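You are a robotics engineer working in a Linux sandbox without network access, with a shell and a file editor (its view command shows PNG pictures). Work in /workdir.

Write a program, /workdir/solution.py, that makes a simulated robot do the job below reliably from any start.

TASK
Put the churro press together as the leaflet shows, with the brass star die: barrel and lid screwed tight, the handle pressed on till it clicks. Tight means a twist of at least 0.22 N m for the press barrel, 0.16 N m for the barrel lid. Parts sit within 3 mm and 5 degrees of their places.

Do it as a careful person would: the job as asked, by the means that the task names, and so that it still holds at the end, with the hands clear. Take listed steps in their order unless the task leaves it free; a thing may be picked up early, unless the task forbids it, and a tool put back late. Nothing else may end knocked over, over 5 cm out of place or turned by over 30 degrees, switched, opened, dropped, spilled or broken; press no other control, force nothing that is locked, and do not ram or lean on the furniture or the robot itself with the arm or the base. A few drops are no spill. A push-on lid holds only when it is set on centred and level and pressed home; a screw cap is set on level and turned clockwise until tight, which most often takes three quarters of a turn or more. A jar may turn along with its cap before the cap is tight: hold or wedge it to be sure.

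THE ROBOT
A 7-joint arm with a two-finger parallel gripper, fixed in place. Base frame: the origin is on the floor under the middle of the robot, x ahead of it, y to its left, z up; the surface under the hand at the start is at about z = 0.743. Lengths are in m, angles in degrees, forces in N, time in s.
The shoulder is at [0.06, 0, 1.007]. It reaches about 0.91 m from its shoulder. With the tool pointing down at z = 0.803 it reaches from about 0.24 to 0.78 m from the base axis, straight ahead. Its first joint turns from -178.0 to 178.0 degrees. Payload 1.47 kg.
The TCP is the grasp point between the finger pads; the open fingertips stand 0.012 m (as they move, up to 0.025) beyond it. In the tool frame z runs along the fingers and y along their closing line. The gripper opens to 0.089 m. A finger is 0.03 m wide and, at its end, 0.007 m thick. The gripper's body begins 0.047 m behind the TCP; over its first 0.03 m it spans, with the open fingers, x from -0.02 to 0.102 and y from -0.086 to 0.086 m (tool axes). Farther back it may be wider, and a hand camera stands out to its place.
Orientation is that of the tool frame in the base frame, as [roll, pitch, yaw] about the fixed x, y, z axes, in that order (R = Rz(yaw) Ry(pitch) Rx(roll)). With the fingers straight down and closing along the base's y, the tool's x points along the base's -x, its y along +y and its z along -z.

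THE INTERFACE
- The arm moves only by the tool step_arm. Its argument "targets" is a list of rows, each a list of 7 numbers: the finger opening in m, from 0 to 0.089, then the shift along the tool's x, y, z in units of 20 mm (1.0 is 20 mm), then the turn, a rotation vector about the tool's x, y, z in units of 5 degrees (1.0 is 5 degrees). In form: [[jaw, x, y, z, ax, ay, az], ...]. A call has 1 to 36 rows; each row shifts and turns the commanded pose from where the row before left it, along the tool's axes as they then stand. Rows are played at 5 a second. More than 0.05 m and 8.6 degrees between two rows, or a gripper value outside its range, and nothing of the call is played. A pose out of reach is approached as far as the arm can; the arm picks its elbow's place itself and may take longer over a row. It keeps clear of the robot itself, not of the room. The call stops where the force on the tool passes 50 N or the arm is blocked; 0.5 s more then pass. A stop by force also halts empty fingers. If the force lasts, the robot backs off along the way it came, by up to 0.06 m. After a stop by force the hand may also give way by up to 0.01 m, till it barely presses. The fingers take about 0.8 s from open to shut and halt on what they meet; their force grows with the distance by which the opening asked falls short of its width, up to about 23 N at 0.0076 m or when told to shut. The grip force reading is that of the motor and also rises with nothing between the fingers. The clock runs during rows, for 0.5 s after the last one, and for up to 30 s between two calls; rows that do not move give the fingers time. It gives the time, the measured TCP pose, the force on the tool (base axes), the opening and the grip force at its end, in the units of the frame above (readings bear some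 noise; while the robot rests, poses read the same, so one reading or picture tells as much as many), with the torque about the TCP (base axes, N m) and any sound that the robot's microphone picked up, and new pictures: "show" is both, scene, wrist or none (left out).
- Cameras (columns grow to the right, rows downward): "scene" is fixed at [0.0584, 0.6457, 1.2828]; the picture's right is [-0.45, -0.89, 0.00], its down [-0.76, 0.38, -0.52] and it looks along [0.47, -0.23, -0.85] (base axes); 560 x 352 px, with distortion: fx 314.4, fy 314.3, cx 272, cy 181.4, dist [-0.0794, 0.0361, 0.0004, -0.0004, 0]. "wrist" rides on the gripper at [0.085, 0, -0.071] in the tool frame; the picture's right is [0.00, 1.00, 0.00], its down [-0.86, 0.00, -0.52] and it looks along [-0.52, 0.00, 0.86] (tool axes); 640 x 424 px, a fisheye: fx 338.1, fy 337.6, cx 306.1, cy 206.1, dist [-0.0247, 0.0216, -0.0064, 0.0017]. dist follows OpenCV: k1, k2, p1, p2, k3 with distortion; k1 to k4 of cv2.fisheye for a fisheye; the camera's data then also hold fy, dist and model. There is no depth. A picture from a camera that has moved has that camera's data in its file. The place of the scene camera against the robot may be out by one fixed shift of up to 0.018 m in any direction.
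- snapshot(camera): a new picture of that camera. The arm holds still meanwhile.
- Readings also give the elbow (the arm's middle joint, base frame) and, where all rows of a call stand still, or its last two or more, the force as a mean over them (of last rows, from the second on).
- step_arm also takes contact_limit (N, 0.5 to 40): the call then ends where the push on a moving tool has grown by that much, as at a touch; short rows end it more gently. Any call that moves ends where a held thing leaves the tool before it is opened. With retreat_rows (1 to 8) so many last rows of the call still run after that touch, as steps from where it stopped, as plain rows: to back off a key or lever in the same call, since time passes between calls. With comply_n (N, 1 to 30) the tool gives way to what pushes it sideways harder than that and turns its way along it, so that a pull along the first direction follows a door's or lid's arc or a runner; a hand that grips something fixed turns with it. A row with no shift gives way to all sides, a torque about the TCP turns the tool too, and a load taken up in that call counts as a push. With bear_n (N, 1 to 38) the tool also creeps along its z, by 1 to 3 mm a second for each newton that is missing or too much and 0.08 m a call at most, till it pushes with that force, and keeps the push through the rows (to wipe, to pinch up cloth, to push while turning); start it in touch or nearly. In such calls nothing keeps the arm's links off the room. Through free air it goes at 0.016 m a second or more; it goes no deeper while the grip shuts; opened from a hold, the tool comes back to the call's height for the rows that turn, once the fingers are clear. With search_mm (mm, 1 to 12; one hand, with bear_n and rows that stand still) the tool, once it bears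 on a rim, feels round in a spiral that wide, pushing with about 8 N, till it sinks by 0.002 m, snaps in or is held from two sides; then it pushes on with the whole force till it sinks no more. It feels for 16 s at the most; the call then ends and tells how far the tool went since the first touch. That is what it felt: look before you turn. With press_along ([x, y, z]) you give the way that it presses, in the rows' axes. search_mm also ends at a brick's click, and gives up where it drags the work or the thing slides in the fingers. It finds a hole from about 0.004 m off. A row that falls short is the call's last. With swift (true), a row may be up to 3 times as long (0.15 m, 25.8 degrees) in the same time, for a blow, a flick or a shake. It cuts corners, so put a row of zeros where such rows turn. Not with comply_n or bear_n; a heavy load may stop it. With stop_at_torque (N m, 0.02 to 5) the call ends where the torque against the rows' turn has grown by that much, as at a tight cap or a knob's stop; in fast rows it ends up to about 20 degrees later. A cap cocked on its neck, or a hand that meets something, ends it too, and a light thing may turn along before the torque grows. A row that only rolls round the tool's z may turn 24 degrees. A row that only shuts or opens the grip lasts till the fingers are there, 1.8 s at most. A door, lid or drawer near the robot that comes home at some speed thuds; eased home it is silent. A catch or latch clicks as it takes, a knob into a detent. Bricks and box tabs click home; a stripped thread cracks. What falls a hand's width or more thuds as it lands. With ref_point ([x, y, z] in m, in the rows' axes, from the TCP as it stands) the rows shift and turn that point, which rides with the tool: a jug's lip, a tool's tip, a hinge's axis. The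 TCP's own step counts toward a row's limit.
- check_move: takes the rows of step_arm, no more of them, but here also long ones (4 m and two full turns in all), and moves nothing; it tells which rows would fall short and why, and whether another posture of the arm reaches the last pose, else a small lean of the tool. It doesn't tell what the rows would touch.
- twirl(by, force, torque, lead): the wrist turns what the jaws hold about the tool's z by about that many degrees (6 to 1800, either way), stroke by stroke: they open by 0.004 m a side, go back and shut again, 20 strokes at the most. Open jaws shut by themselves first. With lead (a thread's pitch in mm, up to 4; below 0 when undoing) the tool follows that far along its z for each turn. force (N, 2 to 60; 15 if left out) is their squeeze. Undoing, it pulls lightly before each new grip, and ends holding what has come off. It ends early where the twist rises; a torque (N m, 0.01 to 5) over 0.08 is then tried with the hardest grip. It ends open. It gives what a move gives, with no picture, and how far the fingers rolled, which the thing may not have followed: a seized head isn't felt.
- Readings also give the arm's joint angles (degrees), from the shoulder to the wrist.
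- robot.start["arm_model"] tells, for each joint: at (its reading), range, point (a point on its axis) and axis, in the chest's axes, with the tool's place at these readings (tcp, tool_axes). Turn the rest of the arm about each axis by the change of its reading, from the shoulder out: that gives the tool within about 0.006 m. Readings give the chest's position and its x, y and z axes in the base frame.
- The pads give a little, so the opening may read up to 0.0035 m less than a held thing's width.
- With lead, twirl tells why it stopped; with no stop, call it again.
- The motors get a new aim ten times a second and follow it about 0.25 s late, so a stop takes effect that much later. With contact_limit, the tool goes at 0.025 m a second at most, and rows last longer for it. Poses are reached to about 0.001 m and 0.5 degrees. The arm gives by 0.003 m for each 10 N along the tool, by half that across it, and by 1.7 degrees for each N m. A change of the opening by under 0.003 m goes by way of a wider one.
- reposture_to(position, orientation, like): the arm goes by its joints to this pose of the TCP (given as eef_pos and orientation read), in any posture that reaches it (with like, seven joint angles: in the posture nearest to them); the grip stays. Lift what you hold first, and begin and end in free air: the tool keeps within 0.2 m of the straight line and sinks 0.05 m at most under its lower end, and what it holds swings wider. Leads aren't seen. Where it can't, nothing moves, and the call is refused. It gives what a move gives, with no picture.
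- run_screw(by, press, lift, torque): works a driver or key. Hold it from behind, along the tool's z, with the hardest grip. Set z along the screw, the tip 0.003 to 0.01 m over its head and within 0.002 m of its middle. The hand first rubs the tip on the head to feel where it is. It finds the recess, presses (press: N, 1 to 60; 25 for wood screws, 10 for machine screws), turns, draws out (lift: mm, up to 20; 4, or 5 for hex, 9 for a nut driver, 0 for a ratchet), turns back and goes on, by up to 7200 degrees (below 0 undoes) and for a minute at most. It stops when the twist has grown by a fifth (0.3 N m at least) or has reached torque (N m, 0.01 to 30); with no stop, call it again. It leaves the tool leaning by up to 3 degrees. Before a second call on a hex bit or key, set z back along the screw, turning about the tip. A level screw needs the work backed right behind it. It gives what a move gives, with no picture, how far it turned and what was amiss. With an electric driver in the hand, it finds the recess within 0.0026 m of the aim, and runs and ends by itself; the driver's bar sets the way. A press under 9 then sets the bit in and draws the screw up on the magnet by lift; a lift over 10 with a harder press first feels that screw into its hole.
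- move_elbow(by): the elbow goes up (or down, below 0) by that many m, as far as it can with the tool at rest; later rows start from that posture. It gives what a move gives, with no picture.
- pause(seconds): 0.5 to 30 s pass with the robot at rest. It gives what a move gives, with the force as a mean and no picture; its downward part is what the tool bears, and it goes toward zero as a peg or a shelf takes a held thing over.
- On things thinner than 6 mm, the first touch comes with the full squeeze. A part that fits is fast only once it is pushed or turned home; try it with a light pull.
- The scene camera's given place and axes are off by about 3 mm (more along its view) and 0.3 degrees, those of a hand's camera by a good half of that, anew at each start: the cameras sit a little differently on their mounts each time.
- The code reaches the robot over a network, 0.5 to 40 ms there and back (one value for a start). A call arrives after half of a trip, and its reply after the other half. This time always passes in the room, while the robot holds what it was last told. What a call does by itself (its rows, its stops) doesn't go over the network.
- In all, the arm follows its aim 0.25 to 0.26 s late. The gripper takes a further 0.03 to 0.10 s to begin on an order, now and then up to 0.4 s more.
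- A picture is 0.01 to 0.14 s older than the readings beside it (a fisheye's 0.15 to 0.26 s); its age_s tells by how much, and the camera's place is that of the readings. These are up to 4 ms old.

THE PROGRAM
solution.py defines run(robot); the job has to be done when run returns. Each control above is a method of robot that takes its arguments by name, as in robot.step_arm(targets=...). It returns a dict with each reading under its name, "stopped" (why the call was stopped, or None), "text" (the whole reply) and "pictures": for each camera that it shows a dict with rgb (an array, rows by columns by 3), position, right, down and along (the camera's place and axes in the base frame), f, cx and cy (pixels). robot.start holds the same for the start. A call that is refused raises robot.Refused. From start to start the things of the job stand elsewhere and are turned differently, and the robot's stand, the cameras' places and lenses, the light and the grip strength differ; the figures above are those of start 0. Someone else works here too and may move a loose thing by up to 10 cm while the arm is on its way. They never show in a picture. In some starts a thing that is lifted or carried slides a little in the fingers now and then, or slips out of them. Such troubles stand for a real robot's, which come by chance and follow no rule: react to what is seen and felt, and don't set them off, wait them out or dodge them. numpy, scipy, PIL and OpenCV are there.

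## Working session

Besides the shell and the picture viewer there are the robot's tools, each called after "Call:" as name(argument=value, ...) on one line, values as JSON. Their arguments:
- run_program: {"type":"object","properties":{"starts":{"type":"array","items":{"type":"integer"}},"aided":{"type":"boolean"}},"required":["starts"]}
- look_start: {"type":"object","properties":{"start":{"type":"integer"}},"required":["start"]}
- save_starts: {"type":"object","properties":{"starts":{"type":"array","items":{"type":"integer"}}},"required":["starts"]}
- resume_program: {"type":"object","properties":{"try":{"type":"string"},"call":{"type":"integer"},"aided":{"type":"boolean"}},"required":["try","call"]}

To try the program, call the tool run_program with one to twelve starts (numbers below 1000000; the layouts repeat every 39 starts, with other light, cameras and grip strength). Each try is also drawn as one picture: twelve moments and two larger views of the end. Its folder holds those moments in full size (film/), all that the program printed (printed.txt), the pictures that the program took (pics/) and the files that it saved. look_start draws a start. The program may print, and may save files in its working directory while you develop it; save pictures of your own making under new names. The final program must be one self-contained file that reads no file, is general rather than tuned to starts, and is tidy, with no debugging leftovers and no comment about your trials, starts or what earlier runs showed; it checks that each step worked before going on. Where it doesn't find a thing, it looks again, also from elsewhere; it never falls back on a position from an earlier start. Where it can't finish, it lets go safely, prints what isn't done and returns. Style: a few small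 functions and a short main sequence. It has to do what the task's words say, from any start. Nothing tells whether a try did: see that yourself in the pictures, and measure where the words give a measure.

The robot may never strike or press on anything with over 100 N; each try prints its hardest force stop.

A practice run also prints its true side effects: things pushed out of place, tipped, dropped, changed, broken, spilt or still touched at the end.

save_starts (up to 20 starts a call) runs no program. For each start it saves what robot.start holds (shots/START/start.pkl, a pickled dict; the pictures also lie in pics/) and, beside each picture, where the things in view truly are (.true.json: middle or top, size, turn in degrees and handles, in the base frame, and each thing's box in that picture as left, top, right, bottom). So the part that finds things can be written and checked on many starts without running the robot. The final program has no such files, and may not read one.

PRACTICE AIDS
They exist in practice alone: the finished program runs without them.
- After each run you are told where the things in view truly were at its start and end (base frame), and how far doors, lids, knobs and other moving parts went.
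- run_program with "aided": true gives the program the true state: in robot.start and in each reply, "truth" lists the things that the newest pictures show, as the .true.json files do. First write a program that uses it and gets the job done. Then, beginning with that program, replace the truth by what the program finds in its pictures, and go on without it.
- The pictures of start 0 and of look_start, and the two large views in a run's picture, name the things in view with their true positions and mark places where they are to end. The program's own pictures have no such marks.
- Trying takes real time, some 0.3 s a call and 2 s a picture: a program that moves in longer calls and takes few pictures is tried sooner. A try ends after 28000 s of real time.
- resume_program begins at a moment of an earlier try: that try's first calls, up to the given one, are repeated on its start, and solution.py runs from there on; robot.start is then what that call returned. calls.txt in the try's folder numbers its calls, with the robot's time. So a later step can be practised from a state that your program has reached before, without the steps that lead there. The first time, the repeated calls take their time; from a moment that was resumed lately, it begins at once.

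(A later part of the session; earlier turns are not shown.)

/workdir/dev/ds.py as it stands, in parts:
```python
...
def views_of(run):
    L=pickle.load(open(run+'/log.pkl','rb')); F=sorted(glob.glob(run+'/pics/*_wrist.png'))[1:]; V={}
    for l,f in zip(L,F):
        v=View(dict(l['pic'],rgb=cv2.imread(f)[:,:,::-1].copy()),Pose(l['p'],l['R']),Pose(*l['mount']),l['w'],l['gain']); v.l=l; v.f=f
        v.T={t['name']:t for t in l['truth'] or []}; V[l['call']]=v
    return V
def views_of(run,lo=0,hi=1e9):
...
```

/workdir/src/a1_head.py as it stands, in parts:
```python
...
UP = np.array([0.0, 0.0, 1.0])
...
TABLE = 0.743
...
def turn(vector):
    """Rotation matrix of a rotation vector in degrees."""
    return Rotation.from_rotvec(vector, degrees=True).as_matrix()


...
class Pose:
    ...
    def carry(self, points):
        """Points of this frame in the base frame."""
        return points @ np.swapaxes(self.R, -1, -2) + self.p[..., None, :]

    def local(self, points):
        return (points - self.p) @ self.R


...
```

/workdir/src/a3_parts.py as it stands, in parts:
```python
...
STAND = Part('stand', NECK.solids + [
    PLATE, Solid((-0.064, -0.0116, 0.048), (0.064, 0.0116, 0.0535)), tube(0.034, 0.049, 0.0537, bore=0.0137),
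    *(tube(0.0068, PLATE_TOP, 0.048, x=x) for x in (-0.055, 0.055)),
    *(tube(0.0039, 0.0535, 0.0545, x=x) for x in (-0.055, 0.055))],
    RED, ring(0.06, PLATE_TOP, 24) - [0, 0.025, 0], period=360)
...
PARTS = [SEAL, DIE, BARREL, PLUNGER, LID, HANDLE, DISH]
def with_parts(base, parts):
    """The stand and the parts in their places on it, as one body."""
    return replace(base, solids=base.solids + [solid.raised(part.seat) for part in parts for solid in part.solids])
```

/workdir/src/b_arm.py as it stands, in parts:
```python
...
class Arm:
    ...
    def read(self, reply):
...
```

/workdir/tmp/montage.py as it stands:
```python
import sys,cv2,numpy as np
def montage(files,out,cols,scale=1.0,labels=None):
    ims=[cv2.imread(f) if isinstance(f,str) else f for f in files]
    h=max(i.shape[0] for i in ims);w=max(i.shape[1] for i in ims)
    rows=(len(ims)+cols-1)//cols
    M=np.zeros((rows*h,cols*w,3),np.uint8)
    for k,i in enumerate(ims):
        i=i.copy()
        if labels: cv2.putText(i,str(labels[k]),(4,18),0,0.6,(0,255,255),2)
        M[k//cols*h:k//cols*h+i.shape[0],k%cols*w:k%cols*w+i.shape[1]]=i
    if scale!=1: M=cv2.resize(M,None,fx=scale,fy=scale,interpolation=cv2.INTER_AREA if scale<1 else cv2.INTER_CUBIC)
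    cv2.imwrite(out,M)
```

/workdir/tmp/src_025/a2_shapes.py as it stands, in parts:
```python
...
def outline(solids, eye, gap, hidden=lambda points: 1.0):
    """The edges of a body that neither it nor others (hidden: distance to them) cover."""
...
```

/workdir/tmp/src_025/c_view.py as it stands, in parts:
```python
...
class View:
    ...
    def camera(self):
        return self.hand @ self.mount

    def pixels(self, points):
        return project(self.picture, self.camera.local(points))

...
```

Call:
run_program(starts=[27,28,29,31,32,33,34,35,36,37,38,19], aided=true)

```text
start 27: the simulator could not run this start; take another

start 28: the program ran to its end; ended at 1023 s after 695 calls; force stops 0; side effects: none; picture: runs/026_start28/film.png
truly, at the start (base frame, m): churro press stand middle [0.348, 0.392, 0.776], turned -56.0 degrees; barrel seal middle [0.374, 0.233, 0.753], turned -45.0 degrees; star die middle [0.231, 0.625, 0.759], turned 79.0 degrees; press plunger middle [0.272, 0.501, 0.809], turned -73.0 degrees; drip dish middle [0.452, 0.197, 0.751], turned -131.0 degrees; press barrel middle [0.229, 0.293, 0.798], turned -111.0 degrees; barrel lid middle [0.583, 0.318, 0.754], turned 10.0 degrees; wooden handle middle [0.503, 0.467, 0.753], turned -66.0 degrees; round die middle [0.197, 0.424, 0.763], turned -45.0 degrees; churro press leaflet middle [0.583, 0.597, 0.873], turned -45.0 degrees
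truly, at the end (base frame, m): churro press stand middle [0.348, 0.391, 0.776], turned -57.0 degrees; barrel seal middle [0.369, 0.405, 0.799], turned -47.0 degrees; drip dish middle [0.369, 0.406, 0.763], turned 91.0 degrees; press barrel middle [0.369, 0.405, 0.856], turned -127.0 degrees; barrel lid middle [0.369, 0.405, 0.915], turned 10.0 degrees; wooden handle middle [0.369, 0.405, 0.948], turned -58.0 degrees; round die middle [0.197, 0.424, 0.763], turned -45.0 degrees; churro press leaflet middle [0.583, 0.597, 0.873], turned -45.0 degrees
truly, parts that move: brown carton right top flap turns from 90 (shut) to 0 (open) degrees: -0 at the start, -0 to -0 on the way, -0 at the end; brown carton back top flap turns from 90 (shut) to 0 (open) degrees: 0 at the start, 0 to 0 on the way, 0 at the end
Taking stock again: the handle is not where it was
The churro press is put together.

start 29: the program ran to its end; ended at 890 s after 593 calls; force stops 0; side effects: none; picture: runs/026_start29/film.png
truly, at the start (base frame, m): churro press stand middle [0.326, 0.574, 0.776], turned -40.0 degrees; barrel seal middle [0.274, 0.394, 0.745], turned -40.0 degrees; star die middle [0.151, 0.613, 0.759], turned -107.0 degrees; press plunger middle [0.05, 0.534, 0.809], turned 142.0 degrees; drip dish middle [0.33, 0.216, 0.751], turned 26.0 degrees; press barrel middle [0.194, 0.7, 0.798], turned 10.0 degrees; barrel lid middle [0.453, 0.494, 0.754], turned -74.0 degrees; wooden handle middle [0.497, 0.413, 0.753], turned -123.0 degrees; round die middle [0.162, 0.53, 0.763], turned -45.0 degrees; scourer pack middle [-0.011, 0.66, 0.757], turned 48.0 degrees; tablet pack middle [-0.078, 0.721, 0.758], turned 43.0 degrees; descaler tub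 middle [0.068, 0.744, 0.76], turned -39.0 degrees
truly, at the end (base frame, m): churro press stand middle [0.326, 0.574, 0.776], turned -41.0 degrees; barrel seal middle [0.343, 0.593, 0.799], turned -37.0 degrees; press barrel middle [0.342, 0.593, 0.856], turned 2.0 degrees; barrel lid middle [0.342, 0.593, 0.915], turned -69.0 degrees; wooden handle middle [0.342, 0.592, 0.948], turned -41.0 degrees; round die middle [0.162, 0.53, 0.763], turned -45.0 degrees; churro press leaflet middle [0.511, 0.762, 0.873], turned -50.0 degrees
truly, parts that move: brown carton right wall turns from 90 (shut) to 0 (open) degrees: 2 at the start, 2 to 2 on the way, 2 at the end; brown carton right top flap turns from 90 (shut) to 0 (open) degrees: -0 at the start, -0 to -0 on the way, -0 at the end; brown carton right bottom flap turns from 90 (shut) to 0 (open) degrees: -0 at the start, -0 to -0 on the way, -0 at the end
The churro press is put together.

start 31: the program ran to its end; ended at 898 s after 651 calls; force stops 0; side effects: none; picture: runs/026_start31/film.png
truly, at the start (base frame, m): churro press stand middle [0.359, 0.486, 0.776], turned -78.0 degrees; barrel seal middle [0.382, 0.271, 0.749], turned -48.0 degrees; star die middle [0.032, 0.478, 0.759], turned 126.0 degrees; press plunger middle [0.234, 0.575, 0.809], turned -100.0 degrees; drip dish middle [0.113, 0.359, 0.75], turned -124.0 degrees; press barrel middle [0.251, 0.363, 0.798], turned -152.0 degrees; barrel lid middle [0.508, 0.31, 0.754], turned -49.0 degrees; wooden handle middle [0.381, 0.145, 0.753], turned -10.0 degrees; round die middle [0.162, 0.459, 0.763], turned -45.0 degrees; scourer pack middle [-0.011, 0.59, 0.757], turned 48.0 degrees; tablet pack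 middle [-0.078, 0.65, 0.758], turned 43.0 degrees
truly, at the end (base frame, m): churro press stand middle [0.36, 0.486, 0.776], turned -79.0 degrees; barrel seal middle [0.383, 0.491, 0.799], turned -53.0 degrees; drip dish middle [0.384, 0.49, 0.763], turned -10.0 degrees; press barrel middle [0.384, 0.491, 0.856], turned -167.0 degrees; barrel lid middle [0.384, 0.491, 0.915], turned -49.0 degrees; wooden handle middle [0.385, 0.491, 0.948], turned -79.0 degrees; churro press leaflet middle [0.558, 0.654, 0.873], turned -39.0 degrees; round die middle [0.162, 0.459, 0.763], turned -45.0 degrees
truly, parts that move: brown carton right bottom flap turns from 90 (shut) to 0 (open) degrees: -0 at the start, -0 to -0 on the way, -0 at the end; brown carton back bottom flap turns from 90 (shut) to 0 (open) degrees: 0 at the start, 0 to 0 on the way, 0 at the end; brown carton right wall turns from 90 (shut) to 0 (open) degrees: 2 at the start, 2 to 2 on the way, 2 at the end; brown carton right top flap turns from 90 (shut) to 0 (open) degrees: -0 at the start, -0 to -0 on the way, -0 at the end
The churro press is put together.

start 32: the program ran to its end; ended at 1000 s after 694 calls; force stops 0; side effects: none; picture: runs/026_start32/film.png
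truly, at the start (base frame, m): churro press stand middle [0.466, 0.481, 0.776], turned -60.0 degrees; barrel seal middle [0.424, 0.33, 0.753], turned -45.0 degrees; star die middle [0.129, 0.605, 0.761], turned -61.0 degrees; press plunger middle [0.314, 0.565, 0.809], turned 88.0 degrees; drip dish middle [0.377, 0.228, 0.75], turned 97.0 degrees; press barrel middle [0.335, 0.671, 0.798], turned -18.0 degrees; barrel lid middle [0.589, 0.378, 0.754], turned 16.0 degrees; wooden handle middle [0.282, 0.421, 0.753], turned 98.0 degrees; round die middle [0.233, 0.53, 0.763], turned -45.0 degrees; scourer pack middle [0.059, 0.66, 0.757], turned 48.0 degrees; tablet pack middle [-0.008, 0.721, 0.758], turned 43.0 degrees; descaler tub middle [0.139, 0.744, 0.76], turned -39.0 degrees; test strip pack middle [0.077, 0.805, 0.752], turned 46.0 degrees
truly, at the end (base frame, m): churro press stand middle [0.465, 0.481, 0.776], turned -61.0 degrees; barrel seal middle [0.487, 0.494, 0.799], turned -51.0 degrees; drip dish middle [0.487, 0.494, 0.763], turned -134.0 degrees; press barrel middle [0.487, 0.493, 0.856], turned -25.0 degrees; barrel lid middle [0.487, 0.493, 0.915], turned 16.0 degrees; wooden handle middle [0.487, 0.493, 0.948], turned 120.0 degrees; round die middle [0.233, 0.53, 0.763], turned -45.0 degrees; churro press leaflet middle [0.586, 0.755, 0.873], turned -44.0 degrees
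truly, parts that move: brown carton right bottom flap turns from 90 (shut) to 0 (open) degrees: -0 at the start, -0 to -0 on the way, -0 at the end; brown carton right wall turns from 90 (shut) to 0 (open) degrees: 2 at the start, 2 to 2 on the way, 2 at the end; brown carton right top flap turns from 90 (shut) to 0 (open) degrees: -0 at the start, -0 to -0 on the way, -0 at the end
Taking stock again: the lid did not come up with the hand
The churro press is put together.

start 33: the program ran to its end; ended at 964 s after 715 calls; force stops 0; side effects: none; picture: runs/026_start33/film.png
truly, at the start (base frame, m): churro press stand middle [0.364, 0.57, 0.776], turned -46.0 degrees; barrel seal middle [0.344, 0.405, 0.75], turned -43.0 degrees; star die middle [0.253, 0.664, 0.759], turned 150.0 degrees; press plunger middle [0.107, 0.571, 0.809], turned -22.0 degrees; drip dish middle [0.536, 0.403, 0.751], turned 119.0 degrees; press barrel middle [0.287, 0.739, 0.798], turned -56.0 degrees; barrel lid middle [0.416, 0.445, 0.754], turned -143.0 degrees; wooden handle middle [0.171, 0.468, 0.753], turned 114.0 degrees
truly, at the end (base frame, m): churro press stand middle [0.362, 0.57, 0.776], turned -45.0 degrees; barrel seal middle [0.379, 0.587, 0.799], turned -43.0 degrees; drip dish middle [0.38, 0.588, 0.763], turned 27.0 degrees; press barrel middle [0.38, 0.587, 0.856], turned -67.0 degrees; barrel lid middle [0.38, 0.587, 0.915], turned -141.0 degrees; wooden handle middle [0.38, 0.587, 0.948], turned 135.0 degrees; round die middle [0.197, 0.565, 0.763], turned -45.0 degrees; churro press leaflet middle [0.557, 0.748, 0.873], turned -43.0 degrees
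truly, parts that move: brown carton right wall turns from 90 (shut) to 0 (open) degrees: 2 at the start, 2 to 2 on the way, 2 at the end; brown carton right top flap turns from 90 (shut) to 0 (open) degrees: -0 at the start, -0 to -0 on the way, -0 at the end; brown carton right bottom flap turns from 90 (shut) to 0 (open) degrees: -0 at the start, -0 to -0 on the way, -0 at the end
The churro press is put together.

start 34: the program ran to its end; ended at 1465 s after 1027 calls; force stops 0; side effects: none; picture: runs/026_start34/film.png
truly, at the start (base frame, m): churro press stand middle [0.442, 0.551, 0.776], turned 147.0 degrees; barrel seal middle [0.48, 0.267, 0.753], turned -45.0 degrees; star die middle [0.376, 0.245, 0.758], turned -100.0 degrees; press plunger middle [0.291, 0.321, 0.808], turned 109.0 degrees; drip dish middle [0.526, 0.376, 0.751], turned 30.0 degrees; press barrel middle [0.381, 0.406, 0.798], turned 170.0 degrees; barrel lid middle [0.688, 0.354, 0.754], turned -39.0 degrees; wooden handle middle [0.59, 0.259, 0.753], turned 124.0 degrees; round die middle [0.303, 0.459, 0.763], turned -45.0 degrees; scourer pack middle [0.13, 0.59, 0.757], turned 48.0 degrees; descaler tub middle [0.209, 0.673, 0.76], turned -39.0 degrees; tablet pack middle [0.063, 0.65, 0.758], turned 43.0 degrees
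truly, at the end (base frame, m): churro press stand middle [0.426, 0.522, 0.776], turned 167.0 degrees; barrel seal middle [0.42, 0.498, 0.799], turned -133.0 degrees; press barrel middle [0.42, 0.497, 0.856], turned 159.0 degrees; barrel lid middle [0.42, 0.497, 0.915], turned -36.0 degrees; wooden handle middle [0.42, 0.497, 0.948], turned 167.0 degrees; round die middle [0.303, 0.459, 0.763], turned -45.0 degrees; churro press leaflet middle [0.635, 0.667, 0.873], turned -42.0 degrees; descaler tub middle [0.209, 0.673, 0.76], turned -39.0 degrees; scourer pack middle [0.13, 0.59, 0.757], turned 48.0 degrees
truly, parts that move: brown carton back top flap turns from 90 (shut) to 0 (open) degrees: 0 at the start, 0 to 0 on the way, 0 at the end; brown carton right top flap turns from 90 (shut) to 0 (open) degrees: -0 at the start, -0 to -0 on the way, -0 at the end
Taking stock again: a move fell short: stopped in row 10: the held thing left the tool; the commanded pose is now the measured one
Taking stock again: the seal is not where it was let go
Taking stock again: a move fell short: stopped in row 1: the held thing left the tool; the commanded pose is now the measured one
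Taking stock again: a move fell short: stopped in row 9: the held thing left the tool; the commanded pose is now the measured one
Taking stock again: a move fell short: stopped in row 12: the held thing left the tool; the commanded pose is now the measured one
Taking stock again: the drip dish cannot be put on as it is held
Taking stock again: the drip dish cannot be put on as it is held
The churro press is put together.

start 35: the program ran to its end; ended at 1201 s after 833 calls; force stops 0; side effects: none; picture: runs/026_start35/film.png
truly, at the start (base frame, m): churro press stand middle [0.4, 0.538, 0.776], turned -43.0 degrees; barrel seal middle [0.451, 0.31, 0.75], turned -33.0 degrees; star die middle [0.365, 0.393, 0.759], turned 152.0 degrees; press plunger middle [0.215, 0.673, 0.809], turned -2.0 degrees; drip dish middle [0.286, 0.445, 0.751], turned 19.0 degrees; press barrel middle [0.307, 0.298, 0.797], turned -100.0 degrees; barrel lid middle [0.347, 0.724, 0.754], turned -85.0 degrees; wooden handle middle [0.507, 0.411, 0.753], turned 112.0 degrees; round die middle [0.233, 0.53, 0.763], turned -45.0 degrees
truly, at the end (base frame, m): churro press stand middle [0.401, 0.538, 0.776], turned -44.0 degrees; barrel seal middle [0.419, 0.556, 0.799], turned -32.0 degrees; drip dish middle [0.42, 0.557, 0.763], turned -12.0 degrees; press barrel middle [0.419, 0.556, 0.856], turned -118.0 degrees; barrel lid middle [0.419, 0.556, 0.915], turned -59.0 degrees; wooden handle middle [0.418, 0.556, 0.948], turned 136.0 degrees; round die middle [0.233, 0.53, 0.763], turned -45.0 degrees; churro press leaflet middle [0.614, 0.726, 0.873], turned -48.0 degrees
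truly, parts that move: brown carton right top flap turns from 90 (shut) to 0 (open) degrees: -0 at the start, -0 to -0 on the way, -0 at the end; brown carton right wall turns from 90 (shut) to 0 (open) degrees: 2 at the start, 2 to 2 on the way, 2 at the end; brown carton right bottom flap turns from 90 (shut) to 0 (open) degrees: -0 at the start, -0 to -0 on the way, -0 at the end; brown carton back top flap turns from 90 (shut) to 0 (open) degrees: 0 at the start, 0 to 0 on the way, 0 at the end; brown carton back wall turns from 90 (shut) to 0 (open) degrees: 178 at the start, 178 to 178 on the way, 178 at the end
Taking stock again: a move fell short: stopped in row 3: the held thing left the tool; the commanded pose is now the measured one
Taking stock again: a move fell short: stopped in row 21: the held thing left the tool; the commanded pose is now the measured one
Taking stock again: the lid is not where it was
Taking stock again: the press is not where it was
The churro press is put together.

start 36: the program ran to its end; ended at 896 s after 637 calls; force stops 0; side effects: none; picture: runs/026_start36/film.png
truly, at the start (base frame, m): churro press stand middle [0.355, 0.48, 0.776], turned 171.0 degrees; barrel seal middle [0.376, 0.285, 0.75], turned -36.0 degrees; star die middle [0.187, 0.596, 0.759], turned 4.0 degrees; press plunger middle [0.064, 0.4, 0.808], turned -74.0 degrees; drip dish middle [0.314, 0.14, 0.75], turned -88.0 degrees; press barrel middle [0.272, 0.645, 0.798], turned -134.0 degrees; barrel lid middle [0.233, 0.282, 0.754], turned 171.0 degrees; wooden handle middle [0.547, 0.346, 0.753], turned -156.0 degrees; scourer pack middle [-0.011, 0.59, 0.757], turned 48.0 degrees; round die middle [0.162, 0.459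, 0.763], turned -45.0 degrees; descaler tub middle [0.068, 0.673, 0.76], turned -39.0 degrees; tablet pack middle [-0.078, 0.65, 0.758], turned 43.0 degrees; test strip pack middle [0.006, 0.735, 0.752], turned 46.0 degrees; rinse aid bottle middle [0.081, 0.802, 0.773], turned -41.0 degrees; brown carton right bottom flap middle [-0.181, 0.767, 0.744], turned to -0.0 degrees (shut 90.0, open 0.0); brown carton right wall middle [-0.121, 0.826, 0.744], turned to 2.0 degrees (shut 90.0, open 0.0)
truly, at the end (base frame, m): churro press stand middle [0.355, 0.48, 0.776], turned 170.0 degrees; barrel seal middle [0.35, 0.456, 0.799], turned -41.0 degrees; drip dish middle [0.35, 0.454, 0.763], turned -93.0 degrees; press barrel middle [0.35, 0.455, 0.856], turned -151.0 degrees; barrel lid middle [0.35, 0.455, 0.915], turned 170.0 degrees; wooden handle middle [0.351, 0.455, 0.948], turned 169.0 degrees; round die middle [0.162, 0.459, 0.763], turned -45.0 degrees; churro press leaflet middle [0.559, 0.641, 0.873], turned -54.0 degrees
truly, parts that move: brown carton right bottom flap turns from 90 (shut) to 0 (open) degrees: -0 at the start, -0 to -0 on the way, -0 at the end; brown carton right wall turns from 90 (shut) to 0 (open) degrees: 2 at the start, 2 to 2 on the way, 2 at the end; brown carton right top flap turns from 90 (shut) to 0 (open) degrees: -0 at the start, -0 to -0 on the way, -0 at the end
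The churro press is put together.

start 37: the program ran to its end; ended at 1092 s after 800 calls; force stops 0; side effects: none; picture: runs/026_start37/film.png
truly, at the start (base frame, m): churro press stand middle [0.409, 0.459, 0.776], turned -45.0 degrees; barrel seal middle [0.362, 0.27, 0.749], turned -45.0 degrees; star die middle [0.131, 0.458, 0.759], turned 33.0 degrees; press plunger middle [0.308, 0.685, 0.809], turned -148.0 degrees; drip dish middle [0.254, 0.366, 0.751], turned -137.0 degrees; press barrel middle [0.517, 0.323, 0.798], turned 177.0 degrees; barrel lid middle [0.303, 0.556, 0.754], turned -61.0 degrees; wooden handle middle [0.454, 0.141, 0.753], turned -96.0 degrees; round die middle [0.233, 0.459, 0.763], turned -45.0 degrees; churro press leaflet middle [0.619, 0.64, 0.873], turned -36.0 degrees
truly, at the end (base frame, m): churro press stand middle [0.409, 0.459, 0.776], turned -45.0 degrees; barrel seal middle [0.426, 0.477, 0.799], turned -45.0 degrees; drip dish middle [0.427, 0.473, 0.763], turned -59.0 degrees; press barrel middle [0.426, 0.477, 0.856], turned 165.0 degrees; barrel lid middle [0.426, 0.477, 0.915], turned -60.0 degrees; wooden handle middle [0.427, 0.477, 0.948], turned -45.0 degrees; churro press leaflet middle [0.619, 0.64, 0.873], turned -36.0 degrees; round die middle [0.233, 0.459, 0.763], turned -45.0 degrees
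truly, parts that move: brown carton right bottom flap turns from 90 (shut) to 0 (open) degrees: -0 at the start, -0 to -0 on the way, -0 at the end; brown carton right wall turns from 90 (shut) to 0 (open) degrees: 2 at the start, 2 to 2 on the way, 2 at the end; brown carton back bottom flap turns from 90 (shut) to 0 (open) degrees: 0 at the start, 0 to 0 on the way, 0 at the end; brown carton right top flap turns from 90 (shut) to 0 (open) degrees: -0 at the start, -0 to -0 on the way, -0 at the end
Taking stock again: the star die is not where it was
Taking stock again: a move fell short: stopped in row 2: the held thing left the tool; the commanded pose is now the measured one
The churro press is put together.

start 38: the program ran to its end; ended at 1049 s after 767 calls; force stops 0; side effects: none; picture: runs/026_start38/film.png
truly, at the start (base frame, m): churro press stand middle [0.316, 0.58, 0.776], turned -47.0 degrees; barrel seal middle [0.26, 0.448, 0.745], turned -54.0 degrees; star die middle [0.081, 0.503, 0.759], turned -136.0 degrees; press plunger middle [0.181, 0.667, 0.809], turned -175.0 degrees; drip dish middle [0.482, 0.412, 0.751], turned -6.0 degrees; press barrel middle [0.184, 0.79, 0.798], turned 174.0 degrees; barrel lid middle [0.388, 0.456, 0.754], turned 178.0 degrees; wooden handle middle [0.185, 0.389, 0.753], turned 116.0 degrees; short divider middle [0.693, 0.253, 0.77], turned 45.0 degrees; short divider middle [0.718, 0.228, 0.77], turned 45.0 degrees; short divider middle [0.744, 0.202, 0.77], turned 45.0 degrees
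truly, at the end (base frame, m): churro press stand middle [0.317, 0.58, 0.776], turned -48.0 degrees; barrel seal middle [0.335, 0.596, 0.799], turned -59.0 degrees; drip dish middle [0.336, 0.598, 0.763], turned 71.0 degrees; press barrel middle [0.335, 0.597, 0.856], turned 159.0 degrees; barrel lid middle [0.335, 0.597, 0.915], turned 173.0 degrees; wooden handle middle [0.335, 0.596, 0.948], turned 133.0 degrees; churro press leaflet middle [0.476, 0.747, 0.873], turned -47.0 degrees; round die middle [0.127, 0.565, 0.763], turned -45.0 degrees
truly, parts that move: brown carton right top flap turns from 90 (shut) to 0 (open) degrees: -0 at the start, -0 to -0 on the way, -0 at the end; brown carton right wall turns from 90 (shut) to 0 (open) degrees: 2 at the start, 2 to 2 on the way, 2 at the end
Taking stock again: the seal is not where it was
The churro press is put together.

start 19: the program ran to its end; ended at 870 s after 642 calls; force stops 0; side effects: none; picture: runs/026_start19/film.png
truly, at the start (base frame, m): churro press stand middle [0.517, 0.183, 0.776], turned -106.0 degrees; barrel seal middle [0.378, 0.031, 0.75], turned -95.0 degrees; star die middle [0.554, 0.337, 0.759], turned 12.0 degrees; press plunger middle [0.306, 0.226, 0.809], turned 7.0 degrees; drip dish middle [0.548, 0.033, 0.751], turned 67.0 degrees; press barrel middle [0.332, 0.143, 0.798], turned 166.0 degrees; barrel lid middle [0.572, -0.095, 0.754], turned -46.0 degrees; wooden handle middle [0.468, -0.031, 0.753], turned -102.0 degrees; round die middle [0.389, 0.26, 0.763], turned -90.0 degrees; descaler tub middle [0.474, 0.478, 0.76], turned -84.0 degrees; scourer pack middle [0.359, 0.475, 0.757], turned 3.0 degrees; test strip pack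 middle [0.474, 0.565, 0.752], turned 1.0 degrees; tablet pack middle [0.354, 0.565, 0.758], turned -2.0 degrees; rinse aid bottle middle [0.574, 0.56, 0.773], turned -86.0 degrees; churro press leaflet middle [0.779, 0.119, 0.873], turned -96.0 degrees
truly, at the end (base frame, m): churro press stand middle [0.516, 0.183, 0.776], turned -106.0 degrees; barrel seal middle [0.54, 0.175, 0.799], turned -94.0 degrees; drip dish middle [0.54, 0.175, 0.763], turned -18.0 degrees; press barrel middle [0.54, 0.176, 0.856], turned 158.0 degrees; barrel lid middle [0.54, 0.176, 0.915], turned -42.0 degrees; wooden handle middle [0.54, 0.176, 0.948], turned -107.0 degrees; churro press leaflet middle [0.779, 0.119, 0.873], turned -96.0 degrees; round die middle [0.389, 0.26, 0.763], turned -90.0 degrees; descaler tub middle [0.474, 0.478, 0.76], turned -84.0 degrees
truly, parts that move: brown carton back top flap turns from 90 (shut) to 0 (open) degrees: 0 at the start, 0 to 0 on the way, 0 at the end; brown carton right top flap turns from 90 (shut) to 0 (open) degrees: -0 at the start, -0 to -0 on the way, -0 at the end; brown carton right wall turns from 90 (shut) to 0 (open) degrees: 2 at the start, 2 to 2 on the way, 2 at the end
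The churro press is put together.
```

```bash
cd /workdir; grep -v refound runs/026_start37/notes.txt | tail -22 | cut -c1-190; echo; for s in 28 29 31 32 33 34 35 36 38 19; do grep 'inspect drip' runs/026_start$s/notes.txt | tail -1 | cut -c1-150; done
```

```text
721 989s pushed 0.001421 (-0.5 0.7 -0.2) None [60.4, 62.3, 8.6, 53.4, -35.4, 84.0, -5.3]
728 996s truth drip dish [0.428, 0.477, 0.763] -> [0.427, 0.473, 0.763] tilt 0
733 1007s press 0.4008 [0.4273 0.4744 0.7430 t0.0 y-45.3] err(0.6 -2.3) y-45.0
733 1007s inspect drip dish 0.4025 [0.4270 0.4732 0.7547 t0.0 y-45.7] err(-0.0 0.2 0.2) T t0 y-59.0
743 1027s press 0.4698 [0.4265 0.4767 0.7430 t0.0 y-45.2] err(-0.1 0.0) y-45.0
743 1027s inspect handle 0.4885 [0.4285 0.4756 0.9379 t0.0 y-44.9] err(1.5 -1.4 0.4) T t0 y-45.0
753 1042s located handle 0.4323 [0.4273 0.4767 0.9374 t0.0 y-44.9] err(0.3 -0.3 -0.1) T t0 y-45.0
753 1042s plan handle 0.2 0
759 1048s located handle 0.45 [0.4274 0.4766 0.9371 t0.0 y-44.9] err(0.4 -0.4 -0.4) T t0 y-45.0
769 1058s reached (0.2 -0.0 -0.4)
770 1059s gripped 0.022 0.0223 [52.0, 26.0, 1.0, 82.0, -0.0, 71.0, 97.0]
776 1064s held handle 0.5682 [0.4266 0.4772 0.9783 t4.0 y-45.2] err(0.1 -0.2 -0.2) T t0 y-45.0 (0.1 0.1 0.1)
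776 1064s press 0.5537 [0.4265 0.4767 0.7430 t0.0 y-45.3] err(-0.2 0.0) y-45.0
785 1073s lowered handle -0.0003075 (0.4 0.5 1.1) None
786 1074s SHORT 0.007864 0.2393 [49.7, 25.3, 1.5, 84.3, 3.4, 69.4, 94.5] model roll 94.03 stretch 0
786 1074s pressed handle -0.002504 (-2.9 -3.9 10.7) []
788 1077s SHORT 0.009357 0.3606 [49.5, 24.8, 1.5, 80.8, 3.2, 73.8, 94.6] model roll 94.22 stretch 0
794 1082s truth press plunger [0.426, 0.477, 0.924] -> [0.427, 0.477, 0.883] tilt 0
794 1082s truth wooden handle [0.426, 0.478, 0.989] -> [0.427, 0.477, 0.948] tilt 0
799 1088s press 0.5314 [0.4264 0.4768 0.7430 t0.0 y-45.2] err(-0.3 0.1) y-45.0
799 1088s inspect handle 0.5349 [0.4275 0.4768 0.9368 t0.0 y-45.5] err(0.5 -0.2 -0.7) T t0 y-45.0
800 1092s end cpu 136.6

684 998s inspect drip dish 0.3889 [0.3693 0.4056 0.7545 t0.0 y-57.7] err(0.3 -0.4 -0.0) T t0 y91.0
582 860s inspect drip dish 0.4365 [0.3418 0.5932 0.7547 t0.0 y-41.1] err(-0.2 0.2 0.2) T t0 y143.0
640 874s inspect drip dish 0.4265 [0.3839 0.4900 0.7549 t0.0 y-78.4] err(-0.1 -0.0 0.4) T t0 y-10.0
682 969s inspect drip dish 0.4615 [0.4872 0.4936 0.7548 t0.0 y-60.4] err(0.2 -0.4 0.3) T t0 y-134.0
704 942s inspect drip dish 0.4328 [0.3793 0.5875 0.7545 t0.0 y-45.1] err(-0.7 -0.5 -0.0) T t0 y27.0
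1015 1435s inspect drip dish 0.4399 [0.4200 0.4960 0.7547 t0.0 y166.9] err(0.0 -0.0 0.2) T t0 y65.0
821 1166s inspect drip dish 0.457 [0.4192 0.5570 0.7544 t0.0 y-44.2] err(-0.8 -0.0 -0.1) T t0 y-12.0
626 870s inspect drip dish 0.4971 [0.3506 0.4549 0.7549 t0.0 y169.0] err(0.6 0.9 0.4) T t0 y-93.0
755 1013s inspect drip dish 0.439 [0.3355 0.5973 0.7550 t0.0 y-47.8] err(-0.5 -0.7 0.5) T t0 y71.0
631 844s inspect drip dish 0.5083 [0.5390 0.1752 0.7545 t0.0 y-105.7] err(-1.0 0.2 -0.0) T t0 y-18.0
```

```bash
cd /workdir && cat dev/ds.py; grep -vE 'refound|^[0-9]+ [0-9]+s (press|located|held|reached|twist|heard|found|lowered)' runs/026_start34/notes.txt | cut -c1-170 | tail -75
```

```text
import sys,glob,pickle,os,numpy as np,cv2
sys.path.insert(0,'/workdir/tmp')
from montage import montage
exec(''.join(open(f).read() for f in sorted(glob.glob('/workdir/src/*.py'))))
np.set_printoptions(precision=4,suppress=True,linewidth=200)
RUNS=sorted(glob.glob('/workdir/runs/01[45]_*'))
def load(run):
    D=pickle.load(open(run+'/log.pkl','rb')); mount=Pose(*D['mount']); V={}; T={}
    gain=find_mat([l['pic'] for l in D['log'][:5]])[1]
    for l in D['log']:
        v=View(l['pic'],Pose(l['p'],l['R']),mount,l['w'],gain); v.l=l; V.setdefault(l['tag'],[]).append(v)
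        T.update({t['name']:t for t in l['truth']})
    return V,T,mount,Pose(*D['mat'])
def true_stand(T):
    s=T['churro press stand']; p=np.array([*s['centre'][:2],TABLE])+0.025*level(s['yaw']+90.0)
    return Pose(p,turn(s['yaw']*UP))
def overlay(v,solids,pose,zoom=4,half=None,gap=0.004):
    P,_=outline(solids,pose.local(v.camera.p),gap); u=v.pixels(pose.carry(P))
    c=(u.min(0)+u.max(0))/2; h=half or int((u.max(0)-u.min(0)).max()/2+10)
    z=zoom if half else 440/(2*h)
    M=np.array([[z,0,(h-c[0])*z],[0,z,(h-c[1])*z]]); n=int(round(2*h*z))
    im=cv2.warpAffine(v.picture['rgb'][:,:,::-1].copy(),M,(n,n),flags=cv2.INTER_CUBIC)
    fr=sample(v.free,u[None])[0]>0.9
    for q,f in zip(u@M[:,:2].T+M[:,2],fr): cv2.circle(im,(int(q[0]*16),int(q[1]*16)),20,(255,255,0) if f else (255,0,255),-1,cv2.LINE_AA,4)
    return im
def use_given(V,m):
    for vs in V.values():
        for v in vs: v.hand=camera_pose(v.picture)@m.inverse()
def edge_report(items,span=0.004,minn=60):
    """items: (view, solids, pose). Hough over the two offsets of each edge."""
    acc={}; d=np.arange(-span,span+1e-9,0.0002); D1,D2=np.meshgrid(d,d,indexing='ij')
    for v,solids,pose in items:
        eye=pose.local(v.camera.p)
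        for si,s in enumerate(solids):
            P,Tn=s.edges(eye,0.003)
            rays=P[:,None]+unit(eye-P)[:,None]*np.geomspace(0.0004,0.13,40)[:,None]
            ok=distance(solids,rays).min(1)>-0.0001; P,Tn=P[ok],Tn[ok]
            if not len(P): continue
            W=pose.carry(P); u=v.pixels(W); n=unit(v.pixels(W+1e-5*Tn@pose.R.T)-u)[:,::-1]*[1,-1]
            G=np.stack([((v.pixels(W+e)-u)*n).sum(-1) for e in 1e-5*np.eye(3)],-1)/1e-5@pose.R
            st=np.arange(-16,16.01,0.25); S=v.edge_strength(u[:,None]+st[:,None]*n[:,None],n[:,None])
            pk=np.zeros_like(S); c=(S[:,1:-1]>S[:,:-2])&(S[:,1:-1]>=S[:,2:]); pk[:,1:-1]=c*S[:,1:-1]**2/(S[:,1:-1]**2+25)
            pk=ndimage.gaussian_filter1d(pk,2.0,axis=1)*5.0
            fr=sample(v.free,u[None])[0]>.9
            for p,t,g,row in zip(P[fr],Tn[fr],G[fr],pk[fr]):
                q=p-s.centre
                if s.bore is not None:
                    e1=unit(q*[1,1,0])
                    if abs(t[2])>.9: key=(si,'side',round(np.hypot(*q[:2]),4),0); e2=0*UP
                    else: key=(si,'ring',round(np.hypot(*q[:2]),4),round(p[2],4)); e2=UP
                else:
                    k=int(np.argmax(abs(t)))
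                    if k==2: continue
                    j=1-k; e1=np.eye(3)[j]*np.sign(q[j]); e2=UP; key=(si,'xy'[j],round(abs(p[j]) if abs(s.centre[j])<1e-6 else p[j],4),round(p[2],4))
                a=acc.setdefault(key,[0,0]); a[0]=a[0]+np.interp(D1*(g@e1)+D2*(g@e2),st,row); a[1]+=1
    for key,(A,n) in sorted(acc.items()):
        if n<minn: continue
        A=A/n; Z=A-2e3*D2**2; i,j=np.unravel_index(Z.argmax(),A.shape); c=len(d)//2; i0=A[:,c].argmax()
        print('  ',*key,'n',n,'now %.2f'%A[c,c],'| out %+.1f up %+.1f -> %.2f'%(d[i]*1e3,d[j]*1e3,A[i,j]),'| out only %+.1f -> %.2f'%(d[i0]*1e3,A[i0,c]))
def load_cal(run):
    V,T,m,mat=load(run); f='/workdir/tmp/cal_'+os.path.basename(run)+'.pkl'
    if not os.path.exists(f):
        s,q=fit_pose(V['cal']+V['survey'],STAND.solids,true_stand(T),(.002,.002,.0002,0,0,1),(),(.002,.002,.002,.15,.15,.15),tries=16)
        pickle.dump((m.p,m.R,s.p,s.R),open(f,'wb'))
    m.p,m.R,sp,sR=pickle.load(open(f,'rb'))
    return V,T,m,mat,Pose(sp,sR)

TN={'seal':'barrel seal','star die':'star die','barrel':'press barrel','plunger':'press plunger','lid':'barrel lid','handle':'wooden handle','drip dish':'drip dish','stand':'churro press stand'}
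NOTES=[]
def note(*a): NOTES.append(a)
def views_of(run):
    L=pickle.load(open(run+'/log.pkl','rb')); F=sorted(glob.glob(run+'/pics/*_wrist.png'))[1:]; V={}
    for l,f in zip(L,F):
        v=View(dict(l['pic'],rgb=cv2.imread(f)[:,:,::-1].copy()),Pose(l['p'],l['R']),Pose(*l['mount']),l['w'],l['gain']); v.l=l; v.f=f
        v.T={t['name']:t for t in l['truth'] or []}; V[l['call']]=v
    return V
def views_of(run,lo=0,hi=1e9):
    run=run if '/' in run else '/workdir/runs/'+run
    L=pickle.load(open(run+'/log.pkl','rb')); F=sorted(glob.glob(run+'/pics/*_wrist.png'),key=lambda f:int(os.path.basename(f).split('_')[0]))[1:]; V={}; mount=None; T={}
    for l,f in zip(L,F):
        T=dict(T,**{t['name']:t for t in l['truth'] or []})
        if lo<=l['call']<=hi:
            v=View(dict(l['pic'],rgb=cv2.imread(f)[:,:,::-1].copy()),Pose(l['p'],l['R']),Pose(*l['mount']),l['w'],l['gain']); v.l=l; v.f=f
            v.T=T; V[l['call']]=v
    return V
def crop(v,c,half=0.065,n=260):
    c=np.array(c); u=v.pixels(c[None])[0]; h=half/np.linalg.norm(v.camera.p-c)*338; z=n/2/h
    M=np.array([[z,0,(h-u[0])*z],[0,z,(h-u[1])*z]])
    return cv2.warpAffine(v.picture['rgb'][:,:,::-1].copy(),M,(n,n),flags=cv2.INTER_CUBIC)
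476 602s stand 0.3045 [0.4200 0.4969 0.7430 t0.0 y167.0] err(-0.3 -0.7) y167.0
492 631s plan plunger 0.1 0
512 649s gripped 0.01 0.0098 [52.0, -11.0, 3.0, 146.0, 0.0, 41.0, -130.0]
535 678s truth press plunger [0.419, 0.498, 1.007] -> [0.42, 0.497, 0.883] tilt 0
540 685s inspect plunger 0.5013 [0.4208 0.4975 0.8176 t0.0 y46.9] err(0.8 0.5 0.6) T t0 y110.0
550 701s plan lid 1.2 8
569 720s gripped 0.058 0.0582 [31.0, 65.0, -9.0, 49.0, 17.0, 64.0, -75.0]
590 746s truth barrel lid [0.42, 0.498, 0.99] -> [0.42, 0.497, 0.921] tilt 0
595 752s inspect lid 0.597 [0.4206 0.4970 0.9089 t0.0 y47.1] err(0.6 0.0 -0.6) T t0 y-37.0
610 770s gripped 0.058 0.0573 [55.0, 30.0, -2.0, 81.0, 1.0, 70.0, -84.0]
611 818s twirled lid the twist at the wrist rose to the torque asked for [52.0, 30.0, 2.0, 82.0, -0.0, 68.0, 42.0] 0.9358 0.072
631 834s truth barrel lid [0.42, 0.497, 0.921] -> [0.42, 0.497, 0.915] tilt 0
636 840s inspect lid 0.6323 [0.4202 0.4971 0.9026 t0.0 y166.8] err(0.2 0.1 -0.9) T t0 y-36.0
646 854s plan handle 0.2 0
664 873s gripped 0.022 0.0219 [45.0, 39.0, -22.0, 98.0, 19.0, 46.0, 70.0]
667 877s STOP row 9: the held thing left the tool [0.59, 0.259, 0.914]
667 877s TROUBLE a move fell short: row 9: the held thing left the tool
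685 898s stand 0.2878 [0.4205 0.4969 0.7430 t0.0 y166.9] err(0.2 -0.7) y167.0
696 926s twin handle 115.1 [0.5874 0.2576 0.7427 t0.0 y100.5] err(0.4 -0.4 0.2) T t0 y101.0
696 926s twin handle 42.7 [0.5771 0.2555 0.7506 t87.7 y100.3] err(0.4 -0.6 -2.0) T t0 y101.0
696 926s twin handle 35.71 [0.5870 0.2574 0.7619 t177.7 y100.4] err(0.4 -0.4 -1.6) T t0 y101.0
696 926s twin handle 34.82 [0.5963 0.2590 0.7525 t97.0 y100.4] err(-1.0 -0.9 -1.8) T t0 y101.0
696 926s plan handle 0 0
712 946s gripped 0.022 0.022 [46.0, 40.0, -24.0, 99.0, 21.0, 46.0, 92.0]
715 950s STOP row 12: the held thing left the tool [0.588, 0.259, 0.955]
715 950s TROUBLE a move fell short: row 12: the held thing left the tool
721 962s truth wooden handle [0.587, 0.258, 0.753] -> [0.671, 0.271, 0.753] tilt 4
733 972s stand 0.2772 [0.4199 0.4974 0.7430 t0.0 y166.7] err(-0.5 -0.3) y167.0
745 1000s twin handle 109.1 [0.6702 0.2710 0.7421 t0.0 y90.8] err(-0.8 -0.0 -0.4) T t4 y92.0
745 1000s twin handle 60.58 [0.6600 0.2709 0.7502 t86.7 y91.6] err(-0.5 0.1 -2.2) T t4 y92.0
745 1000s twin handle 50.97 [0.6699 0.2707 0.7616 t177.4 y91.5] err(-1.0 0.2 -1.9) T t4 y92.0
745 1000s twin handle 54.98 [0.6798 0.2714 0.7506 t84.9 y91.7] err(-1.7 0.1 -1.4) T t4 y92.0
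745 1000s plan handle 0.1 0
760 1019s gripped 0.022 0.0222 [27.0, 53.0, -5.0, 71.0, 4.0, 56.0, 111.0]
779 1042s truth wooden handle [0.42, 0.497, 0.991] -> [0.42, 0.497, 0.948] tilt 0
784 1047s inspect handle 0.4442 [0.4197 0.4973 0.9371 t0.0 y167.1] err(-0.3 0.3 -0.4) T t0 y167.0
784 1047s entry 0 13.13
794 1066s plan drip dish 2.3 15
818 1089s gripped 0.058 0.0582 [31.0, 50.0, 7.0, 75.0, 3.0, 68.0, 30.0]
819 1091s route inf
819 1091s barred False [31.3, 47.1, 6.8, 75.0, 3.0, 71.1, 30.0]
819 1091s route inf
819 1091s barred False [31.3, 47.1, 6.8, 75.0, 3.0, 71.1, 30.0]
819 1091s TROUBLE the drip dish cannot be put on as it is held
819 1091s rest drip dish 2.04 [0.3934 0.3144 0.7430 t0.0 y0.0] err(-132.6 -61.6 0.5) T t0 y30.0
831 1126s truth drip dish [0.526, 0.376, 0.751] -> [0.394, 0.314, 0.751] tilt 0
843 1136s stand 0.2861 [0.4201 0.4967 0.7430 t0.0 y166.9] err(-0.3 -1.0) y167.0
843 1136s entry 0 13.13
854 1158s plan drip dish 13.1 8
871 1183s gripped 0.058 0.058 [23.0, 18.0, 20.0, 135.0, -27.0, 27.0, -103.0]
872 1185s route inf
872 1185s barred False [20.9, 12.8, 23.4, 134.7, -22.0, 30.6, -107.6]
872 1185s route inf
872 1185s barred False [20.9, 12.8, 23.4, 134.7, -22.0, 30.6, -107.6]
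872 1185s TROUBLE the drip dish cannot be put on as it is held
872 1185s rest drip dish 0.7883 [0.3934 0.3144 0.7430 t0.0 y-150.0] err(-0.6 0.4 0.5) T t0 y15.0
888 1215s ELBOW [-59.6, 35.2, 125.0, 115.8, -40.8, 65.1, 30.8]
896 1221s stand 0.281 [0.4203 0.4971 0.7430 t0.0 y166.8] err(-0.1 -0.5) y167.0
896 1221s entry 0 13.13
908 1246s plan drip dish 18.3 30
929 1276s gripped 0.058 0.0577 [-94.0, -37.0, 144.0, 110.0, -1.0, 60.0, 133.0]
930 1278s route 20.42
946 1318s truth drip dish [0.438, 0.573, 0.794] -> [0.438, 0.573, 0.763] tilt 0
952 1325s inspect drip dish 0.5863 [0.4379 0.5727 0.7557 t0.0 y76.8] err(-0.1 -0.3 1.2) T t0 y62.0
953 1336s push 13.13 62 (0.0 -0.1 0.0)
962 1354s pushed -0.01604 (-1.3 -0.1 0.7) None [-64.8, -80.3, 116.7, 84.5, 1.6, 43.5, 23.1]
963 1356s backed 0.02
971 1366s truth drip dish [0.438, 0.573, 0.763] -> [0.422, 0.511, 0.763] tilt 0
977 1376s inspect drip dish 0.5892 [0.4225 0.5106 0.7548 t0.0 y165.9] err(0.5 -0.4 0.3) T t0 y60.0
978 1387s push 11 32 (0.8 -14.2 -0.2)
1001 1416s pushed 0.001077 (0.7 0.6 -0.4) row 7: contact [-94.3, -62.2, 145.8, 64.5, -0.9, 67.5, -14.2]
1009 1425s truth drip dish [0.422, 0.511, 0.763] -> [0.42, 0.496, 0.763] tilt 0
1015 1435s inspect drip dish 0.4399 [0.4200 0.4960 0.7547 t0.0 y166.9] err(0.0 -0.0 0.2) T t0 y65.0
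1025 1459s inspect handle 0.4073 [0.4205 0.4971 0.9372 t0.0 y167.0] err(0.5 0.1 -0.3) T t0 y167.0
1027 1465s end cpu 231.7
```

```bash
cd /workdir && grep -v refound runs/026_start37/notes.txt | tail -42 | head -23 | cut -c1-170; echo; grep -h -E "^[0-9]+ [0-9]+s press" runs/02[46]_*/notes.txt | python3 -c "
import sys,re,numpy as np
E=[]
for l in sys.stdin:
    m=re.search(r'press (\S+).*err\((\S+) (\S+)\)',l)
    if m: E.append([float(m[1]),np.hypot(float(m[2]),float(m[3]))])
E=np.array(E); print(len(E),np.percentile(E[:,1],[50,90,99,100]),(E[:,1]>1.5).sum()); print(E[E[:,1]>1.4])"
```

```text
596 787s located drip dish 0.6013 [0.2539 0.3654 0.7429 t0.0 y45.0] err(-0.1 -0.6 0.4) T t0 y-137.0
604 795s reached (0.2 -0.1 -0.1)
605 797s gripped 0.058 0.0578 [67.0, 20.0, -2.0, 126.0, -6.0, 48.0, -16.0]
611 804s held drip dish 0.5429 [0.3719 0.4214 0.7849 t0.4 y134.4] err(1.8 0.4 -0.6) T t0 y-48.0 (-0.8 -0.1 0.3)
611 804s press 0.3799 [0.4282 0.4777 0.7430 t0.0 y-45.7] err(1.2 1.3) y-46.0
620 815s lowered drip dish -0.0003789 (1.2 -0.5 2.5) None
628 823s truth drip dish [0.37, 0.421, 0.794] -> [0.371, 0.424, 0.763] tilt 0
634 836s press 0.4391 [0.4278 0.4773 0.7430 t0.0 y-45.4] err(0.8 0.9) y-46.0
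634 836s inspect drip dish 0.5856 [0.3709 0.4238 0.7551 t0.0 y134.3] err(-0.1 -0.2 0.6) T t0 y-48.0
635 845s push 11 32 (-0.0 -0.1 0.0)
649 864s pushed -0.01608 (1.0 0.4 0.0) None [41.5, 23.6, 6.5, 123.9, 61.9, 27.2, 128.6]
656 873s truth drip dish [0.371, 0.424, 0.763] -> [0.415, 0.467, 0.763] tilt 0
662 887s press 0.4187 [0.4272 0.4765 0.7430 t0.0 y-45.7] err(0.2 0.2) y-46.0
662 887s inspect drip dish 0.5237 [0.4150 0.4666 0.7545 t0.0 y-45.4] err(-0.0 -0.4 0.0) T t0 y-54.0
663 898s push 10.98 50 (-1.4 -15.7 -0.5)
685 922s pushed 0.002091 (-0.1 -0.9 -0.2) None [64.8, 30.9, 3.2, 116.7, -78.5, 50.1, 17.0]
692 934s truth drip dish [0.415, 0.467, 0.763] -> [0.428, 0.477, 0.763] tilt 0
697 946s press 0.3902 [0.4276 0.4746 0.7430 t0.0 y-45.7] err(0.6 -1.8) y-46.0
697 946s inspect drip dish 0.4161 [0.4280 0.4773 0.7543 t0.0 y-45.7] err(0.0 0.3 -0.2) T t0 y-58.0
698 956s push 11.21 32 (-1.6 2.2 -0.7)
721 989s pushed 0.001421 (-0.5 0.7 -0.2) None [60.4, 62.3, 8.6, 53.4, -35.4, 84.0, -5.3]
728 996s truth drip dish [0.428, 0.477, 0.763] -> [0.427, 0.473, 0.763] tilt 0
733 1007s press 0.4008 [0.4273 0.4744 0.7430 t0.0 y-45.3] err(0.6 -2.3) y-45.0

495 [0.5        1.00498756 1.7711963  2.5       ] 16
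[[0.2397     2.5       ]
 [0.3977     1.52970585]
 [0.4369     1.69705627]
 [0.394      1.61245155]
 [0.3962     1.92353841]
 [0.4239     1.48660687]
 [0.4079     1.56524758]
 [0.4327     1.74642492]
 [0.4478     1.80277564]
 [0.3554     1.61554944]
 [0.4585     1.61245155]
 [0.3823     1.7       ]
 [0.3312     1.7       ]
 [0.4006     1.70293864]
 [0.4628     1.40356688]
 [0.3799     1.7691806 ]
 [0.3902     1.8973666 ]
 [0.4008     2.37697286]
 [0.4415     1.43178211]]
```

```bash
cd /workdir && cat > tmp/x1.py <<'E'
exec(open('/workdir/dev/ds.py').read())
V=views_of('026_start37',686,745); print(list(V))
ks=list(V)[:4]
st=Pose(np.array([0.4266,0.4767,TABLE]),turn(-45.3*UP))
press=with_parts(STAND,PARTS[:6])
ims=[]
for k in ks:
    v=V[k]; P,_=outline(press.solids,st.local(v.camera.p),0.004); u=v.pixels(st.carry(P))
    im=cv2.resize(v.picture['rgb'][:,:,::-1].copy(),None,fx=1.5,fy=1.5,interpolation=cv2.INTER_CUBIC)
    for q in u: cv2.circle(im,(int((q[0]*1.5+.25)*16),int((q[1]*1.5+.25)*16)),14,(255,255,0),-1,cv2.LINE_AA,4)
    ims.append(im[:560,100:860]); print(k,v.camera.p,v.hand.axis)
cv2.imwrite('tmp/a.png',np.vstack([np.hstack(ims[:2]),np.hstack(ims[2:])]))
E
python tmp/x1.py
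```

```text
[692, 697, 728, 733, 738, 743]
692 [0.3656 0.6738 0.8674] [ 0.4017 -0.4016 -0.823 ]
697 [0.6248 0.4122 0.8677] [-0.403   0.4088 -0.8188]
728 [0.3649 0.6721 0.8667] [ 0.4063 -0.4067 -0.8183]
733 [0.6262 0.4141 0.8689] [-0.4019  0.4058 -0.8209]
```

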